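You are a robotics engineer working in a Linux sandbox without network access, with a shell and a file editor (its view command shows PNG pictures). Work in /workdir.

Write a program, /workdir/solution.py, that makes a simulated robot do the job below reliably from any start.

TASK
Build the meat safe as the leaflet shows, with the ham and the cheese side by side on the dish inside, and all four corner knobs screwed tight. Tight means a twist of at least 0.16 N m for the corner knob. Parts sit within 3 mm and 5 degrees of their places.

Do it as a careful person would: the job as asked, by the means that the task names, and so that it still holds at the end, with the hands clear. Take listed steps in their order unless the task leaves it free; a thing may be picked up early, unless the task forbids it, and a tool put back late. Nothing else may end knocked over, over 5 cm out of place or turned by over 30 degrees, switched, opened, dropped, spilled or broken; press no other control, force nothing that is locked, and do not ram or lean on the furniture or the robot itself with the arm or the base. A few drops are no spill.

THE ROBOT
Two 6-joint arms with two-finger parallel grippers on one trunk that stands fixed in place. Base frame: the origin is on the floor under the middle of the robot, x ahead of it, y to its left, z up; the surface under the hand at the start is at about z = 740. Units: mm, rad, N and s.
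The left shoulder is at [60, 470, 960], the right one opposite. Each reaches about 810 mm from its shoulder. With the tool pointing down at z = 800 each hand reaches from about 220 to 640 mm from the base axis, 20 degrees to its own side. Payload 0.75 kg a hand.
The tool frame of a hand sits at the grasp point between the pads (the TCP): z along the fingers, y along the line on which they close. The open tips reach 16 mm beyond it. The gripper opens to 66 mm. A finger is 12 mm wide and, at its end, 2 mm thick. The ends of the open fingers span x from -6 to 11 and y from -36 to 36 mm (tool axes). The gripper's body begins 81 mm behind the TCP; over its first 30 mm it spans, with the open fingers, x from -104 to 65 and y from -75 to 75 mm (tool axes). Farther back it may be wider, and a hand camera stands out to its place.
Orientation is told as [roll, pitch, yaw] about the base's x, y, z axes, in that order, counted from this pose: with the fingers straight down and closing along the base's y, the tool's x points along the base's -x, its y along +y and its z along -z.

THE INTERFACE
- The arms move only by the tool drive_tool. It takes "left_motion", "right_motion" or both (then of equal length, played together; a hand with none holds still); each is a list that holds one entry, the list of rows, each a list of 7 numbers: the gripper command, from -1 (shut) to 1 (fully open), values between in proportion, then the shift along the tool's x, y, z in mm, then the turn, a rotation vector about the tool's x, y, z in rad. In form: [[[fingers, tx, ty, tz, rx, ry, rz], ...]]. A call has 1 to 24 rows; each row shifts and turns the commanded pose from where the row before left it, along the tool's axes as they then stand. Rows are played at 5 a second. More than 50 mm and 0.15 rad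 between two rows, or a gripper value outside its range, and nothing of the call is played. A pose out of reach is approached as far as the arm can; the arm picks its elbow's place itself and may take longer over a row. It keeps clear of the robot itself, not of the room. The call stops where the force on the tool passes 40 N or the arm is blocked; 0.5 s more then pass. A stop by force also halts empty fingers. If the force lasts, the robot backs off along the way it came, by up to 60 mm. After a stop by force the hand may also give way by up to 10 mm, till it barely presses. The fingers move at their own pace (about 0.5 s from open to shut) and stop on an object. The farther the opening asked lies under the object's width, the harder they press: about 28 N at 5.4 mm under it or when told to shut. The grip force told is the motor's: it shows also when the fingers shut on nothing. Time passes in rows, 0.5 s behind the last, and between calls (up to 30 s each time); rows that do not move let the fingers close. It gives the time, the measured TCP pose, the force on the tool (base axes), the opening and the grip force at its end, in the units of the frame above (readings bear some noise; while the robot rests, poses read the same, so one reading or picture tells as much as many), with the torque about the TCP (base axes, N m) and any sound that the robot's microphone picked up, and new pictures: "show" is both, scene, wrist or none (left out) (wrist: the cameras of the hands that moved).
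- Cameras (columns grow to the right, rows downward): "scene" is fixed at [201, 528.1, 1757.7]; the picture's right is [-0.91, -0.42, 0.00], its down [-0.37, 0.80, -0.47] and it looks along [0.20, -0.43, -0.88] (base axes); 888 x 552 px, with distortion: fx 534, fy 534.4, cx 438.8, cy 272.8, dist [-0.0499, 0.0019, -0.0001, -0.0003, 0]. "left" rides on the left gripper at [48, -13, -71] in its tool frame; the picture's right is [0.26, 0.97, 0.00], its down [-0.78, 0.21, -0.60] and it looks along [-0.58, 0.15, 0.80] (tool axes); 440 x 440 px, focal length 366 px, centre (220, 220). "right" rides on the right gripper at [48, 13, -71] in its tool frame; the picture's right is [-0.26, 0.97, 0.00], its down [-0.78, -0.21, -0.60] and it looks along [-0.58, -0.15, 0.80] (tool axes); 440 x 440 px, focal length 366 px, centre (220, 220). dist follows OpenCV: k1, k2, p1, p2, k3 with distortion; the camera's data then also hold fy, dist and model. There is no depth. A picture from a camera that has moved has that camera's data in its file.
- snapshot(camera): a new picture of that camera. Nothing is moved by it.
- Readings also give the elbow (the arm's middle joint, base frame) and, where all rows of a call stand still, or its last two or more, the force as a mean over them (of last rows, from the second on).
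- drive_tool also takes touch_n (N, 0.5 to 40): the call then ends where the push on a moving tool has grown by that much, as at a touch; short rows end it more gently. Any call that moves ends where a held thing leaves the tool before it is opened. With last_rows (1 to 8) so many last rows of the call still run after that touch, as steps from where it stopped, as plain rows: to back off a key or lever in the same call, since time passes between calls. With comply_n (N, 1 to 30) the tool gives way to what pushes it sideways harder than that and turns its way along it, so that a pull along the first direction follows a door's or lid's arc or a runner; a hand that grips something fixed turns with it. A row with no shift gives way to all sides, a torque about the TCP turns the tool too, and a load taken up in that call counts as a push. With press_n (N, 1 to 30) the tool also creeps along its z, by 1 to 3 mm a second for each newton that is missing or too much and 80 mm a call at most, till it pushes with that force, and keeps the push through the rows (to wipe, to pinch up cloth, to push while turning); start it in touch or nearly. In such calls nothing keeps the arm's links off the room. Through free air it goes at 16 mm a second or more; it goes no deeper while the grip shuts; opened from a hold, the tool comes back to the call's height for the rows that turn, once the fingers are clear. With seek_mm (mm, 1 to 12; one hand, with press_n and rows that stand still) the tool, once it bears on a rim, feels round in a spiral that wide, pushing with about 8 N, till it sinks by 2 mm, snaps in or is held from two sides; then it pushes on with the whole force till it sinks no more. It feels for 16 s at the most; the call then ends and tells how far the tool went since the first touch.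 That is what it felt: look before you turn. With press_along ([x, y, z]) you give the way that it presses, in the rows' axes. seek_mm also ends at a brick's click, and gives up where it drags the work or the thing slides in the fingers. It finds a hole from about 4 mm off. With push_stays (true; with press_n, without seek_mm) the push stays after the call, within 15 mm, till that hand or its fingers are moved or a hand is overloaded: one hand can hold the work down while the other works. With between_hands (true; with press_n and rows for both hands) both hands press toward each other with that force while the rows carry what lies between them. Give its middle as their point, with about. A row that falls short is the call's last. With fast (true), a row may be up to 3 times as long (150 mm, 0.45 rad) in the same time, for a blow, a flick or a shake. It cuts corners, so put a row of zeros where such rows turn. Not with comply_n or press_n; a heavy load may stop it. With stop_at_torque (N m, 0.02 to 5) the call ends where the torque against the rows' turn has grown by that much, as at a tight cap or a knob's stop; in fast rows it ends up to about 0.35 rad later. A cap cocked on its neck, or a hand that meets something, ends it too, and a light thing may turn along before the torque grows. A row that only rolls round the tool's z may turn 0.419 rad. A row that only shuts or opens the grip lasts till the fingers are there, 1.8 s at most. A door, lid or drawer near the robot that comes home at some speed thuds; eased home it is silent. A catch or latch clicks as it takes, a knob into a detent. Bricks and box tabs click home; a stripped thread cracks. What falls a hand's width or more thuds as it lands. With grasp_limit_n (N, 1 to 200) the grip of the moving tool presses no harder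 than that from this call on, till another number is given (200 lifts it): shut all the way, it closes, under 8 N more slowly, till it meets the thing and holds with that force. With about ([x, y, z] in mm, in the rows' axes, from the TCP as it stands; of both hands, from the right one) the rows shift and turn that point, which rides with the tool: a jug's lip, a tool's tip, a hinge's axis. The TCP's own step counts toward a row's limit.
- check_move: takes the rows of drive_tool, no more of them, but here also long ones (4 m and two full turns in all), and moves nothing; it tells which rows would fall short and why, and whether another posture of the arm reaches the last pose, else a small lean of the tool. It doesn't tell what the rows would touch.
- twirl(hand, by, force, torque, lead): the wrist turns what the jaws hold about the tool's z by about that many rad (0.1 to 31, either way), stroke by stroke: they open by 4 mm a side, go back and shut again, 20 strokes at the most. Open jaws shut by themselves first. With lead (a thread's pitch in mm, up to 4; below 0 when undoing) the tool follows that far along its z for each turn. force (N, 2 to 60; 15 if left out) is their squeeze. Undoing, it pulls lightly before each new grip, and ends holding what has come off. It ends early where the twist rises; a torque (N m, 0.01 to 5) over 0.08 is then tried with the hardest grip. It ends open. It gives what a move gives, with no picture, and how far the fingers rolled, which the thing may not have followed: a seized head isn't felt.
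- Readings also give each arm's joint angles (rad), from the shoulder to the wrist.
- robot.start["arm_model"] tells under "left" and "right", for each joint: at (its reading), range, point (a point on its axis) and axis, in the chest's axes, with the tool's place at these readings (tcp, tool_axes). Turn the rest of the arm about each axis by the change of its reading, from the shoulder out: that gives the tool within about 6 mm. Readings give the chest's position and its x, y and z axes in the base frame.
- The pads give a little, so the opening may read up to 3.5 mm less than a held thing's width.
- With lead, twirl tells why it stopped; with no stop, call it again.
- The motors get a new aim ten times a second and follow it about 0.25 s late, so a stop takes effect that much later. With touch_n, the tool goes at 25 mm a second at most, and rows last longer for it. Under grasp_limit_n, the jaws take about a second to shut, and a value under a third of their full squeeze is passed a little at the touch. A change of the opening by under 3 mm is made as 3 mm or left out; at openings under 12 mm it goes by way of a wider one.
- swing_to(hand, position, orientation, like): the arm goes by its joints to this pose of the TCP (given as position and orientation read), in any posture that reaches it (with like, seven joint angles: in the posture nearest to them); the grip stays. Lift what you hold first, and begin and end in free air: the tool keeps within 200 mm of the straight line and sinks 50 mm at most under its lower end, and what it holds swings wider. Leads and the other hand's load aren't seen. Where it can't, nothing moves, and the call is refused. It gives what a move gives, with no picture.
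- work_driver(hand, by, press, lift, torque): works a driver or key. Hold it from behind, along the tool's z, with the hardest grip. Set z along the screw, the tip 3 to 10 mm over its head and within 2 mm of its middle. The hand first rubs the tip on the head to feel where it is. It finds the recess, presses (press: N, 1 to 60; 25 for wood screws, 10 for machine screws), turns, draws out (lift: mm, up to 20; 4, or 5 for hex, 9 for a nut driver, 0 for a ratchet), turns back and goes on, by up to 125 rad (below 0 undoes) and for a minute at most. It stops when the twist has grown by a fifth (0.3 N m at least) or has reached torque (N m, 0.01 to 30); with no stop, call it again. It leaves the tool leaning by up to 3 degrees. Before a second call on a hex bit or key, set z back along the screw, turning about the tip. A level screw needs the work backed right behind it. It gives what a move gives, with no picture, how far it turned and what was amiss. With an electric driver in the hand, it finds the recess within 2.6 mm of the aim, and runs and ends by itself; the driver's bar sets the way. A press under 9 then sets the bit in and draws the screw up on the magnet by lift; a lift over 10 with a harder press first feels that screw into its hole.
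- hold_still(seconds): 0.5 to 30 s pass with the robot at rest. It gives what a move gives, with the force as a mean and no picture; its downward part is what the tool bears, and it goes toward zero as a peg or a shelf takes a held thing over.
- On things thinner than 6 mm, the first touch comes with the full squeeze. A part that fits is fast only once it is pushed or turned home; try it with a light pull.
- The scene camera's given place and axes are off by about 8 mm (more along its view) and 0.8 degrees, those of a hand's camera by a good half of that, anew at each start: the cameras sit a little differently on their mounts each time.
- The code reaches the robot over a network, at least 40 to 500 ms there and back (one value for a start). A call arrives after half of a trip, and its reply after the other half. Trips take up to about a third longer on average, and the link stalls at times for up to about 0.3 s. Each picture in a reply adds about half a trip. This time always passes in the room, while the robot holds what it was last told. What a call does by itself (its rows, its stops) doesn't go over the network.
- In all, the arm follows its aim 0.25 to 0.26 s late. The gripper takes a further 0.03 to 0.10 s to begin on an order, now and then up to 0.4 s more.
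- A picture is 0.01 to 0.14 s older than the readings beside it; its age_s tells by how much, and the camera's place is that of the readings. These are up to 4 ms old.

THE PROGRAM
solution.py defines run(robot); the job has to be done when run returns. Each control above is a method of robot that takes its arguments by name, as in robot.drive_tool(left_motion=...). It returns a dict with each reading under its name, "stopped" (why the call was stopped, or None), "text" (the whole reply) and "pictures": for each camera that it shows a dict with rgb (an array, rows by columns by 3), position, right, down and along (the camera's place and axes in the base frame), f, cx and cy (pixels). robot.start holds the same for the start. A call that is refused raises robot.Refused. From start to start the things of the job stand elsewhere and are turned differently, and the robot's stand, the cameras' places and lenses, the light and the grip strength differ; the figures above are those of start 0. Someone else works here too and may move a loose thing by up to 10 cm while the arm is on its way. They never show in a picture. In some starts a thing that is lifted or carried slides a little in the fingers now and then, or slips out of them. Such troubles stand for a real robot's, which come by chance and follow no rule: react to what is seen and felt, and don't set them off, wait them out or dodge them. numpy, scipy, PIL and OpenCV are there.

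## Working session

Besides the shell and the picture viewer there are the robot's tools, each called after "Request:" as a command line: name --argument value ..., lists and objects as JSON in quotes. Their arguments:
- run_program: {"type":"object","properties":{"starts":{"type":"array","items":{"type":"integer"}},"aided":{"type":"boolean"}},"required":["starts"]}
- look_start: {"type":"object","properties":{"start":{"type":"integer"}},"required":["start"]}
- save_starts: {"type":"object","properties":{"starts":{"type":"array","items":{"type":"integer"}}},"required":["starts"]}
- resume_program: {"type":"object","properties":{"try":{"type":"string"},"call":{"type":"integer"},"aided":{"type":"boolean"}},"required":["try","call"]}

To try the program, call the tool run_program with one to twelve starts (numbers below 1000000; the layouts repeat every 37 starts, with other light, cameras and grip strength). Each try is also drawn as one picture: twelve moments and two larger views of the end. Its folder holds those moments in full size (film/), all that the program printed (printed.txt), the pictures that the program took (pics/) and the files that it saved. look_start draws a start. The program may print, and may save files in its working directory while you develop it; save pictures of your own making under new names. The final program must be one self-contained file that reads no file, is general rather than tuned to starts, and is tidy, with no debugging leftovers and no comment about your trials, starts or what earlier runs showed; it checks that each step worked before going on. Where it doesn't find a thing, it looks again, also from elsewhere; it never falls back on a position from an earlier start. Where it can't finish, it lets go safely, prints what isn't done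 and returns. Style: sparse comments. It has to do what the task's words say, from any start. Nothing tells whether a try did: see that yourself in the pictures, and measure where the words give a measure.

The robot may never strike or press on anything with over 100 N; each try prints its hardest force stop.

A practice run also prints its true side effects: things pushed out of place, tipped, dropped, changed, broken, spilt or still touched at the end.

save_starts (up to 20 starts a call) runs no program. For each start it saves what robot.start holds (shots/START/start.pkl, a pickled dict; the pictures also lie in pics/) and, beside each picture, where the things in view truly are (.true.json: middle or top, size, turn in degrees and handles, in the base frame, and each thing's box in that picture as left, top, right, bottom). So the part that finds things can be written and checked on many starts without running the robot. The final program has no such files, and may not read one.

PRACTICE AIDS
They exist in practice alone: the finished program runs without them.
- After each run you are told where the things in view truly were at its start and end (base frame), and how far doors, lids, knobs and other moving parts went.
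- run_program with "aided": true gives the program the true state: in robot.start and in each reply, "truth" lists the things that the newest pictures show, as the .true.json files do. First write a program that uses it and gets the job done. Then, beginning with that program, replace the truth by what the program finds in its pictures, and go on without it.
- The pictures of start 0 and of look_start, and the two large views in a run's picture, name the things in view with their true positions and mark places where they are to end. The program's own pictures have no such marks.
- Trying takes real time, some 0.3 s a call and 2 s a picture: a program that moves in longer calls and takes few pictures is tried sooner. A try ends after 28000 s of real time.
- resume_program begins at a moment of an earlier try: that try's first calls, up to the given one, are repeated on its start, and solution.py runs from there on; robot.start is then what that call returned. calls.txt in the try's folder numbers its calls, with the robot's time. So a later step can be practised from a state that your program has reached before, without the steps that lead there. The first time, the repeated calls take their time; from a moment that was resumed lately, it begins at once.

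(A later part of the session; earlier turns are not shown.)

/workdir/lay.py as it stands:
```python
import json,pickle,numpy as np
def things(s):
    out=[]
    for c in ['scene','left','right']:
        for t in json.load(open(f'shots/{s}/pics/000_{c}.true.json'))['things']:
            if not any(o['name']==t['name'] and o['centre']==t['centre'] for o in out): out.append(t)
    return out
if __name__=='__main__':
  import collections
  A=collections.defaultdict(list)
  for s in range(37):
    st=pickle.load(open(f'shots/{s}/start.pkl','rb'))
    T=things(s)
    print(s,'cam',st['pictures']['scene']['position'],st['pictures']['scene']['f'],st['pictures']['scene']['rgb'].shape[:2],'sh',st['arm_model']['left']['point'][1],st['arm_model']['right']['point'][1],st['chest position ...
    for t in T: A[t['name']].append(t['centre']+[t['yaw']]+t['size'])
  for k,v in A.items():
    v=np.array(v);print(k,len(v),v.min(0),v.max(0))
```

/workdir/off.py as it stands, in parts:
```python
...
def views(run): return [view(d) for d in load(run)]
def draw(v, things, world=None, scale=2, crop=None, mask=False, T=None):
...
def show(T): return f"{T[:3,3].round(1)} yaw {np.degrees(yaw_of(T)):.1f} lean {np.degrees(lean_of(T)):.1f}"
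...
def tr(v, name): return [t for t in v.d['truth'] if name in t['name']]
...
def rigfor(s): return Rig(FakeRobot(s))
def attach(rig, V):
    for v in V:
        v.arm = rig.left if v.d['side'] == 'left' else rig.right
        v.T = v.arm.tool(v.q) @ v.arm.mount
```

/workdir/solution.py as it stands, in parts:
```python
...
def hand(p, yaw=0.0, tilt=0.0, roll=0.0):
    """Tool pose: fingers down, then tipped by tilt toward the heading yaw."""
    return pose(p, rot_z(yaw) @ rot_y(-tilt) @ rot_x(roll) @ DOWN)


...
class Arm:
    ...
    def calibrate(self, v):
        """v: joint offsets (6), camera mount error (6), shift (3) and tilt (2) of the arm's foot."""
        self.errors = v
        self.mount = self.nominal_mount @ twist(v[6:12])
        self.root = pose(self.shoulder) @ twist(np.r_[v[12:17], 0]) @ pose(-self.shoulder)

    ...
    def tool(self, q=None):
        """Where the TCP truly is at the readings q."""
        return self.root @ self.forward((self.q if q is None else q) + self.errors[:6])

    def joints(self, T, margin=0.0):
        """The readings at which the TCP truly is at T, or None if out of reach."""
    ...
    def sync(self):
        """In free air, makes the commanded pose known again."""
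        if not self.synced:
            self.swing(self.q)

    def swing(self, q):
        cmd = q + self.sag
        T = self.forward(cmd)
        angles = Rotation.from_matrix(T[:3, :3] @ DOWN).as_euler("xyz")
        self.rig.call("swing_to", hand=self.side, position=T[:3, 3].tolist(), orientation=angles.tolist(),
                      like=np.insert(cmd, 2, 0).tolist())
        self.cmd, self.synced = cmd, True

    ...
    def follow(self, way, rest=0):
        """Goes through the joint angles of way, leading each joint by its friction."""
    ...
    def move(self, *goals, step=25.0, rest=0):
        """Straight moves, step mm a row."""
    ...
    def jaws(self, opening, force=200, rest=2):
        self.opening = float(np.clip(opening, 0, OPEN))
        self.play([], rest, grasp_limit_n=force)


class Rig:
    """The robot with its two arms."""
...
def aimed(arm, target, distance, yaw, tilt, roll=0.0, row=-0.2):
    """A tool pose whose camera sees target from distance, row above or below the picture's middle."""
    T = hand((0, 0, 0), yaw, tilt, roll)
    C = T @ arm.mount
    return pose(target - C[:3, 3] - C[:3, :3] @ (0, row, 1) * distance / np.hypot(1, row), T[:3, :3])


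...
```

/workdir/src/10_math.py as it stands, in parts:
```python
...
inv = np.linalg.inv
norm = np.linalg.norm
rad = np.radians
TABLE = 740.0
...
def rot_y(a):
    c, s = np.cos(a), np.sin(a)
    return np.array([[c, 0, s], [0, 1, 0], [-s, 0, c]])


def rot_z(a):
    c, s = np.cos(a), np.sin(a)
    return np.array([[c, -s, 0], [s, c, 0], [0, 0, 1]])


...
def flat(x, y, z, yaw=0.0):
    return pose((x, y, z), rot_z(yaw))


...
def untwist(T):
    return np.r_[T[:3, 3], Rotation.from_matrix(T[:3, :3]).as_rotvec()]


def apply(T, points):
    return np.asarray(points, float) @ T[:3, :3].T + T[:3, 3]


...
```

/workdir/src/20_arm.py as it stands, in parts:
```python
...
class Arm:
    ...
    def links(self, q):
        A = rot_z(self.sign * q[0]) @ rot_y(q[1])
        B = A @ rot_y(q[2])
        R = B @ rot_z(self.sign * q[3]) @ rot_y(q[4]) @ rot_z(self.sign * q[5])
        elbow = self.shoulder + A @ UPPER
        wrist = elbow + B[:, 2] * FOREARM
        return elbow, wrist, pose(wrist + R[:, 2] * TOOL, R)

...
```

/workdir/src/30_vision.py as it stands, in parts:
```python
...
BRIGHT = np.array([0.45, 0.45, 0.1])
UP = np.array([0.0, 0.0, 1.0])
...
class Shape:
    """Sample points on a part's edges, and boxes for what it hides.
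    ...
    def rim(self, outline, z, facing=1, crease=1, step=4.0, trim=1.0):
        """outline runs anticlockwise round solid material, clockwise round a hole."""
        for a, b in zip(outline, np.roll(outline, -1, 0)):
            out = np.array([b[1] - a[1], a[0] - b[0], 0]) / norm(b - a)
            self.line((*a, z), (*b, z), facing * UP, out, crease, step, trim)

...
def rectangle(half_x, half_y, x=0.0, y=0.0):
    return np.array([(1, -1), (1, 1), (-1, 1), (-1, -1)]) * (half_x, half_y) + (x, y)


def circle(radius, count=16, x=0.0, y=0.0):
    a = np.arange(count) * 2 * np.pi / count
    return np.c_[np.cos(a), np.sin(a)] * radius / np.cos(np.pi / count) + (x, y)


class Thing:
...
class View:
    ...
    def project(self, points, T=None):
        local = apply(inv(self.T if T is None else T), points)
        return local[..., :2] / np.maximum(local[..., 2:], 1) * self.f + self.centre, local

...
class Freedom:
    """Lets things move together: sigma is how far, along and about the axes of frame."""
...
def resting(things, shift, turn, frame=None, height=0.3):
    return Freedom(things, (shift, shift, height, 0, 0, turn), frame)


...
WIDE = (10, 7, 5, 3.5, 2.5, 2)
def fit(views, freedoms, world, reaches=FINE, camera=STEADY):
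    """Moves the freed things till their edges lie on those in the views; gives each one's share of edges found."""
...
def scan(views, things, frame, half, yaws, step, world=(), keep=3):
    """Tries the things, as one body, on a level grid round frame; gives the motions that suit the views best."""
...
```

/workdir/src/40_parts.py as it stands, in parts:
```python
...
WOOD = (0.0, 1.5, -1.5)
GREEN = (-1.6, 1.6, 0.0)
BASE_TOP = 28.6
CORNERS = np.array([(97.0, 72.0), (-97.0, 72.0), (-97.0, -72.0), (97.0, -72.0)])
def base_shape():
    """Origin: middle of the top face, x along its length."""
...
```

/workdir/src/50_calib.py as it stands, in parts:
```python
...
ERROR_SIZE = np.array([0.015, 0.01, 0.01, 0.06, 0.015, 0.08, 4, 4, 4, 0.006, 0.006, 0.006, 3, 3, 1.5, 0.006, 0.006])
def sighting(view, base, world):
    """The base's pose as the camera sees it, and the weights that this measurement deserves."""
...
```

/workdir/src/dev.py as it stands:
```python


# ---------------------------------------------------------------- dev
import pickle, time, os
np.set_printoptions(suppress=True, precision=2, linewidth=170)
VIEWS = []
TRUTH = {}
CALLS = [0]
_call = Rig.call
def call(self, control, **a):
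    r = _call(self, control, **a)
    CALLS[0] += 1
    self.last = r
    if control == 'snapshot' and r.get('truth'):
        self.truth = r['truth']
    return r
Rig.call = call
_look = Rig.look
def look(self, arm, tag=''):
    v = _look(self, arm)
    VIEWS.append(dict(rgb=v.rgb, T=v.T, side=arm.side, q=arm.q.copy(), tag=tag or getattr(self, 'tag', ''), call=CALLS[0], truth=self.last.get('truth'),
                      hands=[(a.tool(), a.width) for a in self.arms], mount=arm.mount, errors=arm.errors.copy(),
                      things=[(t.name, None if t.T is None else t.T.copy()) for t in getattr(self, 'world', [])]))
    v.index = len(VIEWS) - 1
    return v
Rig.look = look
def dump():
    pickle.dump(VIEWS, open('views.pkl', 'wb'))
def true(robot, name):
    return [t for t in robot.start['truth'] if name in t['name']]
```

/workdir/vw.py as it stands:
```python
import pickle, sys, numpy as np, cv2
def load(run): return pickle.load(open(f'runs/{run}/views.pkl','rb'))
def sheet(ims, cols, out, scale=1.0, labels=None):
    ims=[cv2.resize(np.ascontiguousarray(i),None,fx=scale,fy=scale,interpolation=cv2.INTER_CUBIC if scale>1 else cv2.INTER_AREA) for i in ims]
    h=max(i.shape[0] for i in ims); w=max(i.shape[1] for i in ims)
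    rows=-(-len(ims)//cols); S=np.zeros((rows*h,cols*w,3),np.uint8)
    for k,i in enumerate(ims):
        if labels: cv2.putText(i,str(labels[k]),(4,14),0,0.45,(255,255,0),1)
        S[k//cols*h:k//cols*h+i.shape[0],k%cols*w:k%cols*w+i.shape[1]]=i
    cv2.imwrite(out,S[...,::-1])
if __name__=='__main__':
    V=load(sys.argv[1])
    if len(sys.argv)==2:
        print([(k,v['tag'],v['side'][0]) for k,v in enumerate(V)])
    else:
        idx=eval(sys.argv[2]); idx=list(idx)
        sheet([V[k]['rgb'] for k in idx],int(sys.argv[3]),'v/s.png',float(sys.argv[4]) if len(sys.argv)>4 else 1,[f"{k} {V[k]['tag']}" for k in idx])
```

```bash
cd /workdir && python3 - <<'EOF'
from lay import things
import numpy as np
for s in range(37):
    T=things(s); g=lambda n:[t for t in T if n in t['name']]
    b=g('base')[0]; c=np.array(b['centre'][:2])
    rel=lambda t:"%4d %4d"%tuple(np.array(t['centre'][:2])-c)
    P=sorted(g('post'),key=lambda t:t['centre'][0]); N=sorted(g('panel'),key=lambda t:t['centre'][1])
    f=g('frame')[0]; l=g('lid')
    print("%2d b %3d %4d %4d"%(s,*c,b['yaw']),'| P',rel(P[0]),rel(P[-1]),'| N',rel(N[0]),"%3d"%((N[0]['yaw']+90)%180-90),'| F',rel(f),"%3d"%((f['yaw']+180)%180-90),'| D',rel(g('dish')[0]),"%3d"%((g('dish')[0]['yaw'])%180-90),'| H',rel(g('ham')[0]),'| C',rel(g('cheese')[0]),'| L',rel(l[0]) if l else '','| K',' '.join(rel(k) for k in g('knob')[:1]))
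EOF
```

```text
 0 b 375   69  -88 | P  -16  162  164  162 | N   66  225   2 | F    8 -283  -8 | D  233   -1   8 | H  260 -147 | C  233 -291 | L  246 -481 | K  -29 -443
 1 b 359   56  -96 | P  -45  169  133  196 | N   45  293  -4 | F  -26 -270   0 | D  181   26   0 | H  191 -150 | C  113 -226 | L  272 -388 | K  -48 -424
 2 b 369   53 -100 | P  -27  195  153  182 | N   27  277 -20 | F   51 -286  -1 | D  209   50  22 | H  205 -108 | C  232 -200 | L  378 -389 | K   -2 -468
 3 b 387  -38  -83 | P  -66  172  114  168 | N   47  250  -8 | F   -2 -275  -4 | D  201   45  88 | H  250 -119 | C  178 -232 | L  296 -420 | K   15 -441
 4 b 398   64  -89 | P  -82  193   98  188 | N   57  288   8 | F   15 -256  -1 | D  188  -28  -3 | H  199 -173 | C  225 -269 | L  269 -459 | K  -27 -427
 5 b 369  -42  -98 | P    7  174  186  187 | N   -2  286 -32 | F   19 -275  -2 | D  214    0  27 | H  195 -155 | C  221 -283 | L  278 -418 | K  -38 -446
 6 b 367   94  -87 | P   74  189  254  190 | N  152  292  21 | F   13 -258   3 | D  211   57   6 | H  212  -88 | C  189 -242 | L  325 -395 | K   10 -426
 7 b 401   52  -85 | P  -56  177  124  166 | N  -65  264 -25 | F   -4 -279 -15 | D  197   43  -2 | H  234 -106 | C  200 -237 | L  320 -442 | K   -5 -500
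 8 b 374  -49  -89 | P  -24  224  155  209 | N   45  304  -5 | F   -5 -260  -5 | D  239   61  27 | H  190  -87 | C  228 -194 | L  278 -366 | K   -3 -485
 9 b 479  -91  -85 | P  -91  188   89  184 | N  -36  279 -17 | F  -31 -278   7 | D  184   25   9 | H  133 -180 | C  131 -276 | L  200 -482 | K  -98 -438
10 b 391  -47  -89 | P  -27  169  146  219 | N  -28  293  -3 | F   26 -250  -2 | D  214   10  74 | H  189 -106 | C  210 -277 | L  341 -456 | K   21 -478
11 b 396   -5  -94 | P  -14  199  164  171 | N   97  308  26 | F    6 -259  -2 | D  182   38   1 | H  189 -206 | C  198 -325 | L  202 -495 | K  -83 -426
12 b 416   -1   97 | P  -38  169  142  182 | N   54  264 -18 | F   36 -263  -2 | D  214  -27  88 | H  235 -203 | C  180 -304 | L  290 -477 | K  -14 -414
13 b 362   60  -89 | P   -6  184  172  160 | N  130  257   6 | F   22 -333 -86 | D  168   12  -9 | H  170 -181 | C  287 -257 | L  326 -401 | K   58 -507
14 b 393  -45  -97 | P  -94  197   86  188 | N   47  318  36 | F   15 -270  -1 | D  210   50   4 | H  204 -171 | C  224 -288 | L  297 -460 | K  -16 -423
15 b 413   53  -96 | P  -30  178  150  190 | N   -9  274 -25 | F   40 -278   1 | D  222   22  -8 | H  253 -153 | C  210 -265 | L  369 -380 | K  -41 -497
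16 b 424   -7  -89 | P  -84  223   95  200 | N  -29  297 -12 | F   -9 -262   2 | D  187    4  -8 | H  208 -135 | C  179 -263 | L  294 -465 | K   22 -413
17 b 431  105  -83 | P   24  195  204  204 | N   49  289  -4 | F   -9 -272  -6 | D  198    1   3 | H  231 -144 | C  140 -185 | L  277 -388 | K    9 -487
18 b 399 -107  -95 | P  -95  204   85  212 | N   20  313  33 | F   -6 -294  -4 | D  204  134 -25 | H  215  -51 | C  152 -144 | L  335 -309 | K -109 -485
19 b 442    7  -89 | P  -95  190   84  203 | N   64  295  28 | F  -18 -264   3 | D  202   48  -3 | H  195 -134 | C  191 -273 | L  238 -476 | K   16 -453
20 b 380  -35  -87 | P    5  172  185  163 | N   88  294  38 | F   -6 -272  -7 | D  194   16  21 | H  193 -141 | C  320 -198 | L  342 -388 | K  148 -310
21 b 380   57 -101 | P  -45  171  135  171 | N  -37  244  -8 | F   12 -277  -8 | D  224    5 -81 | H  254 -140 | C  190 -300 | L  352 -377 | K  -80 -460
22 b 376  104  -93 | P   39  188  219  189 | N   98  294  -4 | F   15 -272  -3 | D  178   26  -2 | H  192 -167 | C  170 -308 | L  267 -467 | K    6 -441
23 b 368   56  -80 | P  -50  186  130  184 | N   -9  273 -13 | F   38 -273  -2 | D  233    3  -6 | H  189 -195 | C  317 -287 | L  238 -437 | K  -92 -340
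24 b 395  -46  -99 | P  -88  178   92  180 | N   73  286 -27 | F    7 -268  -2 | D  209    5  16 | H  200 -154 | C  209 -270 | L  214 -451 | K  -95 -429
25 b 378  -47  -88 | P  -47  187  132  172 | N   46  269  22 | F   -1 -284   1 | D  174   55  -1 | H  196  -82 | C  272 -228 | L  260 -384 | K  -12 -476
26 b 379   90  -86 | P  -71  167  109  168 | N   43  275  -7 | F   26 -261  -3 | D  181   28   0 | H  198 -173 | C  318 -230 | L  370 -397 | K    1 -429
27 b 404   55  -92 | P  -46  195  133  209 | N  117  296  25 | F  -13 -270   2 | D  183   28 -13 | H  176 -132 | C  147 -302 | L  304 -359 | K  -89 -434
28 b 357   51  -85 | P  -13  170  166  181 | N  127  309  24 | F   59 -272  -8 | D  220   26  22 | H  260 -126 | C  257 -262 | L  254 -522 | K   34 -448
29 b 460 -110  -92 | P  -56  213  123  202 | N  106  306  24 | F  -27 -267   3 | D  189   61  11 | H  200  -90 | C  138 -179 | L  269 -327 | K  -35 -468
30 b 360  -40  -87 | P  -82  160   98  163 | N   75  256  28 | F  -40 -271  -1 | D  191   -4  14 | H  126 -179 | C  156 -279 | L  255 -424 | K  -75 -480
31 b 461   71  -90 | P  -76  157  104  157 | N  147  243  26 | F   -9 -281  14 | D  167   29  -2 | H  226 -179 | C  181 -281 | L  227 -489 | K -104 -471
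32 b 431   19  -91 | P  -46  159  134  159 | N   96  239 -17 | F   -1 -289  -4 | D  164   33  -1 | H  185 -185 | C  209 -312 | L  320 -460 | K  -62 -457
33 b 391  -44  -93 | P  -67  173  113  166 | N   65  252  -4 | F  -28 -268  -2 | D  198   46   4 | H  137 -214 | C  222 -297 | L  201 -452 | K   34 -445
34 b 453  -98  -87 | P  -77  178  103  162 | N    9  268  -7 | F  -29 -264  -3 | D  175  -17  -4 | H  124 -253 | C  271 -300 | L  270 -480 | K   35 -436
35 b 402   16  -88 | P  -95  178   84  164 | N   29  281 -18 | F   -5 -279  -6 | D  197   42  -5 | H  232 -154 | C  151 -284 | L  338 -362 | K -125 -498
36 b 379    7 -102 | P  -58  178  122  187 | N   25  297 -24 | F   23 -282   1 | D  199  -20  -2 | H  183 -147 | C  212 -245 | L  355 -372 | K  -90 -467
```

View /workdir/start0/pics/000_scene.png

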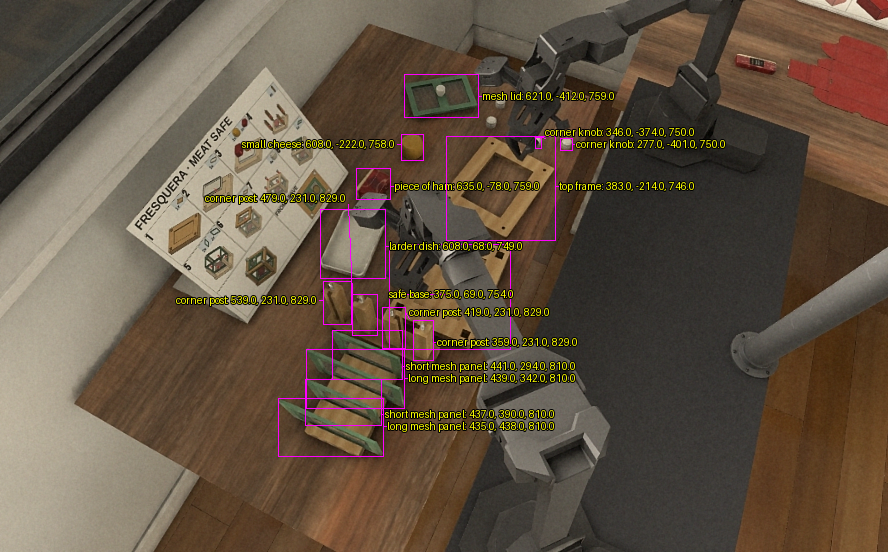

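```bash
cd /workdir && cat > exp3.py <<'EOF'

def run(robot):
    rig = Rig(robot); L, R = rig.arms
    V = pickle.load(open('/workdir/runs/006_start0/views.pkl', 'rb'))
    for a in rig.arms: a.calibrate([v for v in V if v['side'] == a.side][-1]['errors'])
    def goto(a, T):
        q = a.joints(T)
        if q is None: print('no', a.side, T[:3, 3]); return False
        a.follow([a.q + (q - a.q) * t for t in np.linspace(0, 1, 2 + int(abs(q - a.q).max() / 0.1))[1:]], 1)
        return True
    try:
        L.swing(L.joints(hand((300, 400, 1040)))); R.swing(R.joints(hand((300, -400, 1040))))
        goto(R, aimed(R, np.array((330, 170, 1080.)), 400, 1.5, 0.95, 0, -0.15))
        L.jaws(30)
        for yaw in (-2.9, -1.57, 0, 1.57):
            goto(L, hand((330, 170, 1000), yaw)); rig.look(R, 'hand')
        goto(L, hand((300, 400, 1040))); goto(R, hand((300, -400, 1040)))
        for flip in (0, 1):
            H = lambda y, s, t: hand((370, s * y, 1010), -s * np.pi / 2 + flip * np.pi * -s, t * (1 - 2 * flip))
            goto(L, H(150, 1, 0.55)); goto(R, H(150, -1, 0.55)); print(L.q, R.q)
            for y in (80, 50, 40, 30, 22, 15):
                try:
                    L.move(H(y, 1, 0.55), step=15); R.move(H(y, -1, 0.55), step=15)
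                    print(flip, y, L.tool()[:3, 3], R.tool()[:3, 3], L.force, R.force, rig.last['text'][:150].split('clock')[0])
                except Exception as e:
                    print(flip, y, e); break
                if y == 30: rig.look(L, 'ho'); rig.look(R, 'ho'); robot.snapshot(camera='scene')
            L.sync(); R.sync()
            L.move(H(150, 1, 0.55)); R.move(H(150, -1, 0.55))
            goto(L, hand((300, 400, 1040))); goto(R, hand((300, -400, 1040)))
    finally:
        dump()
EOF
cat src/[1-5]*.py src/dev.py exp3.py > solution.py
```

```text
(no output)
```

Request:
run_program --starts '[0]'

```text
start 0: the program ran to its end; ended at 105 s after 57 calls; force stops 0; side effects: none; picture: runs/009_start0/film.png
truly, at the start (base frame, mm): safe base middle [375.0, 69.0, 754.0], turned -88.0 degrees; larder dish middle [608.0, 68.0, 749.0], turned -82.0 degrees; piece of ham middle [635.0, -78.0, 759.0], turned -5.0 degrees; small cheese middle [608.0, -222.0, 758.0], turned -171.0 degrees; corner post middle [359.0, 231.0, 829.0], turned -90.0 degrees; corner post middle [419.0, 231.0, 829.0], turned -180.0 degrees; corner post middle [479.0, 231.0, 829.0], turned -90.0 degrees; corner post middle [539.0, 231.0, 829.0], turned 0.0 degrees; long mesh panel middle [435.0, 438.0, 810.0], turned 2.0 degrees; short mesh panel middle [437.0, 390.0, 810.0], turned 2.0 degrees; long mesh panel middle [439.0, 342.0, 810.0], turned 2.0 degrees; short mesh panel middle [441.0, 294.0, 810.0], turned 2.0 degrees; top frame middle [383.0, -214.0, 746.0], turned -98.0 degrees; mesh lid middle [621.0, -412.0, 759.0], turned 39.0 degrees; corner knob middle [346.0, -374.0, 750.0], turned 147.0 degrees; corner knob middle [277.0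, -401.0, 750.0], turned -40.0 degrees
truly, at the end (base frame, mm): safe base middle [375.0, 69.0, 754.0], turned -88.0 degrees; larder dish middle [608.0, 68.0, 749.0], turned -82.0 degrees; piece of ham middle [635.0, -78.0, 759.0], turned -5.0 degrees; small cheese middle [608.0, -222.0, 758.0], turned -171.0 degrees; corner post middle [359.0, 231.0, 829.0], turned -90.0 degrees; corner post middle [419.0, 231.0, 829.0], turned -180.0 degrees; corner post middle [479.0, 231.0, 829.0], turned -90.0 degrees; corner post middle [539.0, 231.0, 829.0], turned 0.0 degrees; long mesh panel middle [435.0, 438.0, 810.0], turned 2.0 degrees; short mesh panel middle [437.0, 390.0, 810.0], turned 2.0 degrees; long mesh panel middle [439.0, 342.0, 810.0], turned 2.0 degrees; short mesh panel middle [441.0, 294.0, 810.0], turned 2.0 degrees; top frame middle [383.0, -214.0, 746.0], turned -98.0 degrees; mesh lid middle [621.0, -412.0, 759.0], turned 39.0 degrees; corner knob middle [346.0, -374.0, 750.0], turned 147.0 degrees; corner knob middle [277.0, -401.0, 750.0], turned -40.0 degrees
[ 0.61  0.09  1.72  0.54  1.07 -1.13] [ 0.59  0.08  1.74  0.54  1.1  -1.24]
0 80 [ 371.41   80.22 1008.74] [ 370.07  -80.88 1008.5 ] [-2.3  3.1 -1.4] [-3.7 -3.3 -1.5] 
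0 50 [ 370.06   50.66 1008.07] [ 369.15  -50.24 1008.91] [-3.   3.3 -2.2] [-2.7 -3.2 -0.9] 
0 40 [ 369.01   39.9  1008.95] [ 368.76  -41.13 1009.37] [-3.3  3.6 -1.8] [-3.4 -2.8 -0.8] 
0 30 [ 383.67   39.6  1009.47] [ 380.97  -40.4  1009.26] [-3.7 14.4 -1.9] [ -3.9 -14.   -1.4] 
0 22 [ 392.47   40.63 1010.84] [ 391.26  -39.95 1010.61] [-3.  21.6 -2.7] [ -4.3 -20.4   0.1] 
0 15 [ 403.64   40.41 1011.36] [ 401.67  -41.67 1011.19] [-1.7 24.2 -1.4] [ -4.4 -25.4  -1.7] 
[0.61 0.09 1.72 0.55 1.07 2.  ] [0.59 0.08 1.73 0.54 1.11 1.9 ]
1 80 [ 369.12   79.89 1010.78] [ 371.18  -79.16 1009.43] [-3.2  2.1 -0.6] [-2.2 -2.9 -0.5] 
1 50 [ 369.57   49.39 1008.73] [ 370.2   -50.21 1008.56] [-3.5  4.  -0.8] [-2.8 -2.8 -1.2] 
1 40 [ 369.76   39.11 1009.42] [ 371.07  -41.   1008.12] [-3.9  4.1 -1.2] [-3.  -3.1 -1.5] 
1 30 [ 369.49   29.89 1008.92] [ 370.44  -30.73 1008.56] [-3.1  3.6 -2.5] [-3.1 -3.7 -0.8] 
1 22 [ 369.9    21.84 1009.67] [ 369.86  -21.44 1008.55] [-3.5  3.5 -1.7] [-2.9 -3.7 -1.3] 
1 15 [ 370.06   15.56 1010.02] [ 370.04  -15.3  1009.77] [-2.9  3.5 -2.1] [-2.8 -3.6 -1.5]
```

Request:
look_start --start 12

```text
clock: 0.0
left_position: [262.3, 124.1, 1082.3]
left_orientation: [0.018, 0.01, -0.003]
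left_wrist_force: [-0.5, -0.1, -0.5]
left_moment: [0.01, -0.02, 0.04]
left_grip_width: 66.0
left_gripper_force: 0.0
left_joint angles: [1.042, 0.161, 0.0, 1.292, 0.0, 1.71, 1.037]
left_elbow: [113.9, 378.0, 1247.0]
right_position: [357.2, -215.4, 998.0]
right_orientation: [-0.012, 0.016, 0.004]
right_wrist_force: [0.0, 0.5, -0.4]
right_moment: [-0.01, 0.02, -0.04]
right_grip_width: 66.0
right_gripper_force: 0.1
right_joint angles: [0.707, 0.136, 0.0, 1.606, 0.002, 1.421, 0.703]
right_elbow: [135.9, -405.0, 1249.0]
chest position: [0.1, -0.1, 959.9]
chest axes: [[1.0, 0.0, 0.0], [0.0, 1.0, 0.0], [0.0, 0.0, 1.0]]
pictures: runs/010_start12/pics/000_scene.png, runs/010_start12/pics/000_right.png, runs/010_start12/pics/000_left.png
```

```bash
cd /workdir && python3 - <<'EOF'
from off import *
V=views('009_start0')
ims=[]
for v in V[:4]:
    im=np.clip(draw(v,[],scale=2).astype(float)**0.7*255**0.3*1.15,0,255).astype(np.uint8)
    T=v.d['hands'][0][0]
    k=0 if abs((T[:3,0]@v.T[:3,0]))>0.7 else 1
    for z in range(0,-241,-20):
        for x in range(-120,121,20):
            p=np.zeros(3);p[k]=x;p[2]=z
            u=(v.project(apply(T,p))[0]+0.5)*2
            cv2.circle(im,tuple(u.astype(int)),3 if x==0 or z%100==0 or x%100==0 else 2,(255,0,0) if x>0 else (0,255,255),-1)
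    ims.append(im[150:800,130:750]); print(k)
sheet(ims,4,'v/a.png',0.8)
EOF
```

```text
0
1
0
1
```

View /workdir/v/a.png

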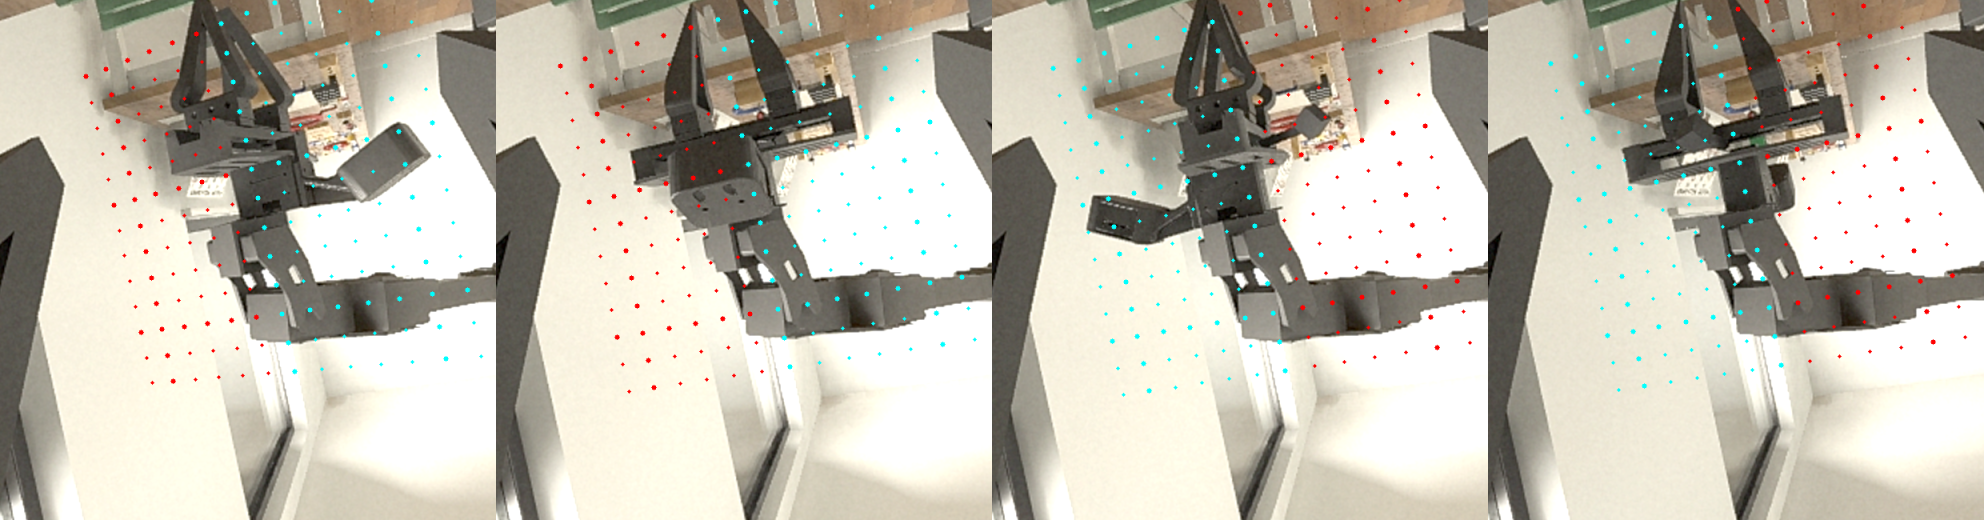

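View /workdir/runs/010_start12/pics/000_scene.png

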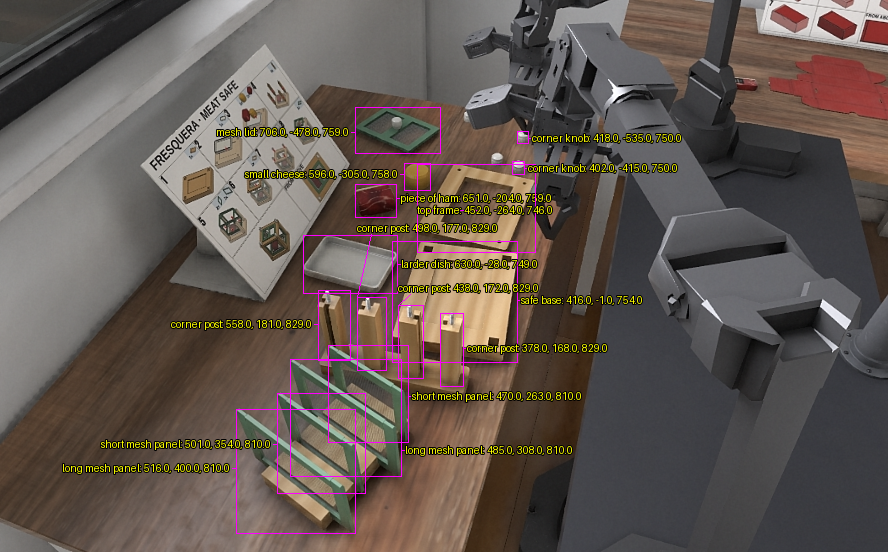

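```bash
cd /workdir
cat > c2.py <<'EOF'
from off import *
def torques(arm,q):
    e,w,T=arm.links(q); s=arm.shoulder
    A=rot_z(arm.sign*q[0])@rot_y(q[1]); B=A@rot_y(q[2]); C=B@rot_z(arm.sign*q[3])
    masses=[(0.8,s+(e-s)*0.7,1),(0.3,e+(w-e)*0.35,2),(0.45,e+(w-e)*0.8,3),(0.12,apply(T,(0,0,-160)),4),(0.6,apply(T,(-8,0,-95)),5)]
    axes=[(s,UP),(s,A[:,1]),(e,A[:,1]),(w,B[:,2]*arm.sign),(w,C[:,1]),(w,T[:3,2]*arm.sign)]
    return np.array([sum(np.cross((p-o)/1000,(0,0,-9.81*m))@a for m,p,k in masses if k>=j) for j,(o,a) in enumerate(axes)])
for s in (0,6):
    V=views(f'006_start{s}'); rig=rigfor(s)
    for a in rig.arms: a.calibrate([v for v in V if v.d['side']==a.side][-1].d['errors'])
    b=tr(V[0],'base')[0]
    base=Thing('base',base_shape(),flat(*b['centre'][:2],TABLE+BASE_TOP,rad(b['yaw']))); B0=base.T.copy()
    C=V[:18]; attach(rig,C); S=[]
    for v in C:
        c=Thing('b',base.shape,base.T.copy()); c.T=scan([v],[c],c.T,20,rad(np.arange(-3,4,1.5)),3)[0]@c.T
        fit([v],[Freedom([c],(20,20,20,.1,.1,.1))],[],WIDE,camera=(0,)*6)
        S.append(sighting(v,c,[]))
    for a in rig.arms:
        mine=[x for x in S if x[0] is a]; tq=[torques(a,x[1]) for x in mine]
        for name,sk,sb in (('none',1e-7,1e-7),('flex',0.01,1e-7),('lash',1e-7,0.004),('both',0.01,0.004)):
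            def res(v):
                a.calibrate(v[:17]*ERROR_SIZE*np.r_[[1]*12,3,3,3,1,1]); B=B0@flat(0,0,0,v[-1]*0.005)
                o=np.array([x[3]@untwist(inv(B)@a.tool(x[1]+t*v[17:23]*sk+np.tanh(t/0.02)*v[23:29]*sb)@a.mount@x[2]) for x,t in zip(mine,tq)])
                z=norm(o,axis=1,keepdims=True)
                return np.r_[(o/(1+(z/4)**2)**.25).ravel(),v]
            r=least_squares(res,np.zeros(30)); v=r.x
            print(s,a.side,name,'cost %.1f'%(2*r.cost),'dq',np.degrees(a.errors[:6]),'root',a.errors[12:15],np.degrees(a.errors[15:]),'k',(v[17:23]*sk*1000).round(1),'b',(v[23:29]*sb*1000).round(1))
EOF
python3 c2.py
```

```text
0 left none cost 31.4 dq [ 0.14  0.19  0.4  -1.45 -0.94 -1.76] root [-3.39 -3.19 -0.17] [ 0.   -0.32] k [ 0.  0.  0. -0.  0.  0.] b [-0.  0.  0. -0. -0. -0.]
0 left flex cost 29.1 dq [ 0.12 -0.12  0.27 -1.45 -0.92 -1.8 ] root [-3.17 -3.84 -1.02] [ 0.07 -0.27] k [-0.   0.3  1.2 -1.3 -2.1 -0.6] b [ 0. -0.  0. -0. -0. -0.]
0 left lash cost 24.8 dq [ 0.11  0.06  0.36 -1.48 -0.93 -1.8 ] root [-3.52 -3.48 -0.64] [ 0.06 -0.23] k [-0.  0. -0.  0. -0.  0.] b [ 0.   0.2  1.  -0.7 -0.6  0.2]
0 left both cost 23.0 dq [ 0.09 -0.1   0.12 -1.48 -0.93 -1.82] root [-3.44 -3.83 -0.82] [ 0.1  -0.21] k [ 0.   0.2  1.8  0.1 -0.2  0.1] b [-0.  -0.3  0.3 -0.6 -0.7  0.1]
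0 right none cost 187.2 dq [ 0.35  0.5  -0.66 -0.8  -3.13  4.23] root [-11.    -1.35   0.17] [-0.04  0.09] k [ 0.  0. -0. -0. -0. -0.] b [-0.  0.  0. -0. -0.  0.]
0 right flex cost 177.3 dq [ 0.36  0.11  0.17 -0.8  -3.02  4.25] root [-9.75  0.65 -2.89] [ 0.12 -0.03] k [-0.   0.5 -2.3  1.7 -5.7  1.9] b [ 0.  0. -0. -0.  0.  0.]
0 right lash cost 180.8 dq [ 0.33  0.47 -0.57 -0.83 -3.02  4.23] root [-11.2   -1.23   0.46] [-0.01  0.12] k [-0.  0. -0.  0. -0.  0.] b [-0.   1.3 -1.6 -0.2 -2.4  1.8]
0 right both cost 175.1 dq [ 0.34  0.19  0.01 -0.82 -3.01  4.24] root [-10.17   0.36  -2.12] [0.1  0.02] k [ 0.   0.4 -1.9  1.4 -5.6 -0.1] b [-0.   0.5  0.  -0.3 -1.   1.5]
6 left none cost 186.8 dq [ 1.47  0.2  -0.38 -4.94 -0.53  4.78] root [-4.89 -4.52 -1.79] [ 0.27 -0.35] k [ 0. -0. -0.  0. -0. -0.] b [ 0.  0.  0.  0. -0.  0.]
6 left flex cost 183.9 dq [ 1.49  0.39  0.34 -4.95 -0.54  4.81] root [-5.   -4.14 -1.53] [ 0.23 -0.37] k [-0.  -0.2 -4.   0.1  1.1  0.4] b [-0.  0. -0. -0. -0.  0.]
6 left lash cost 185.9 dq [ 1.48  0.19 -0.33 -4.95 -0.53  4.81] root [-4.82 -4.46 -1.69] [ 0.27 -0.35] k [-0.  0.  0. -0.  0.  0.] b [-0.   0.5 -0.9  0.1 -0.2  0.2]
6 left both cost 182.4 dq [ 1.47  0.37  0.35 -4.96 -0.55  4.79] root [-5.37 -4.04 -1.05] [ 0.23 -0.35] k [ 0.  -0.3 -4.5 -0.3  4.  -0.2] b [ 0.   1.   1.   0.2 -0.4  0.2]
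6 right none cost 39.8 dq [-0.7   0.25  0.07  2.33  1.41  1.89] root [ 4.36 -2.9   0.22] [ 0.15 -0.29] k [-0. -0. -0. -0. -0. -0.] b [-0.  0. -0.  0. -0. -0.]
6 right flex cost 37.0 dq [-0.72  0.23 -0.05  2.34  1.46  1.86] root [ 4.32 -2.58 -0.44] [ 0.09 -0.25] k [-0.  -0.1  0.6 -2.5 -5.2 -2. ] b [ 0.  0.  0.  0. -0. -0.]
6 right lash cost 38.9 dq [-0.69  0.23  0.07  2.33  1.46  1.9 ] root [ 4.51 -2.89 -0.01] [ 0.18 -0.32] k [-0. -0. -0. -0. -0. -0.] b [-0.   0.6  0.2  0.1 -0.8 -0.5]
6 right both cost 36.3 dq [-0.71  0.2  -0.01  2.34  1.46  1.87] root [ 4.41 -2.6  -0.6 ] [ 0.1  -0.27] k [-0.  -0.1  0.5 -2.8 -5.4  0.1] b [ 0.   0.6 -0.   0.1  0.1 -0.6]
```

```bash
cd /workdir && cat > m3.py <<'EOF'
from off import *
def ortho(v, T, half, z=0, ppm=3):
    xs=np.arange(-half[0],half[0],1/ppm); ys=np.arange(half[1],-half[1],-1/ppm)
    G=np.stack(list(np.meshgrid(xs,ys))+[np.full((len(ys),len(xs)),z)],-1)
    uv=v.project(apply(T,G))[0].astype(np.float32)
    im=cv2.remap(v.rgb,uv,None,cv2.INTER_CUBIC)
    for x in range(-int(half[0])//10*10,int(half[0]),10):
        for y in range(-int(half[1])//10*10,int(half[1]),10):
            cv2.circle(im,(int((x+half[0])*ppm),int((half[1]-y)*ppm)),2 if x%50==0 and y%50==0 else 1,(0,255,255),-1)
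    return im
def place(V, idx, shape, T, half=15, yaws=np.arange(-6,7,2), height=1.5):
    t=Thing('t',shape,T); vs=[V[k] for k in idx]
    t.T=scan(vs,[t],t.T,half,rad(yaws),2.5)[0]@t.T
    f=resting([t],5,.1,height=height); s=fit(vs,[f],[t],WIDE,camera=(1,1,1,.002,.002,.002))
    print(s,show(t.T)); return t
def TT(t,z): return flat(*t['centre'][:2],z,rad(t['yaw']))
def frame_shape(ox=75,oy=50,r=4):
    s=Shape(WOOD,top=BRIGHT); s.rim(rectangle(115,90),0,step=6,trim=8); s.rim(rectangle(ox,oy)[::-1],0,step=5,trim=3)
    for x,y in CORNERS: s.rim(circle(r,8,x,y)[::-1],0,trim=0)
    return s
def lid_shape():
    s=Shape(GREEN,True); s.rim(rectangle(83,58),0,trim=5); return s
def dish_shape():
    s=Shape(BRIGHT); s.rim(rectangle(75,50),0,trim=14,crease=0); return s
if __name__=='__main__':
    V=views('006_start0')
    f=place(V,(27,28,29),frame_shape(),TT(tr(V[0],'frame')[0],752))
    l=place(V,(33,34,35),lid_shape(),TT(tr(V[0],'lid')[0],750),height=8)
    d=place(V,(38,39),dish_shape(),TT(tr(V[0],'dish')[0],758))
    sheet([ortho(V[27],f.T,(125,100),ppm=3),ortho(V[35],l.T,(100,75),ppm=3.7),ortho(V[39],d.T,(90,70),ppm=4.1),ortho(V[34],l.T,(100,75),ppm=3.7)],2,'v/a.png')
EOF
python3 m3.py
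```

```text
[np.float64(0.5931372549019608)] [ 392.9 -209.7  751.4] yaw -97.6 lean 0.0
[np.float64(1.0)] [ 632.1 -406.6  752.5] yaw 39.6 lean 0.0
[np.float64(0.8715083798882681)] [612.9  75.  757.7] yaw -81.0 lean 0.0
```

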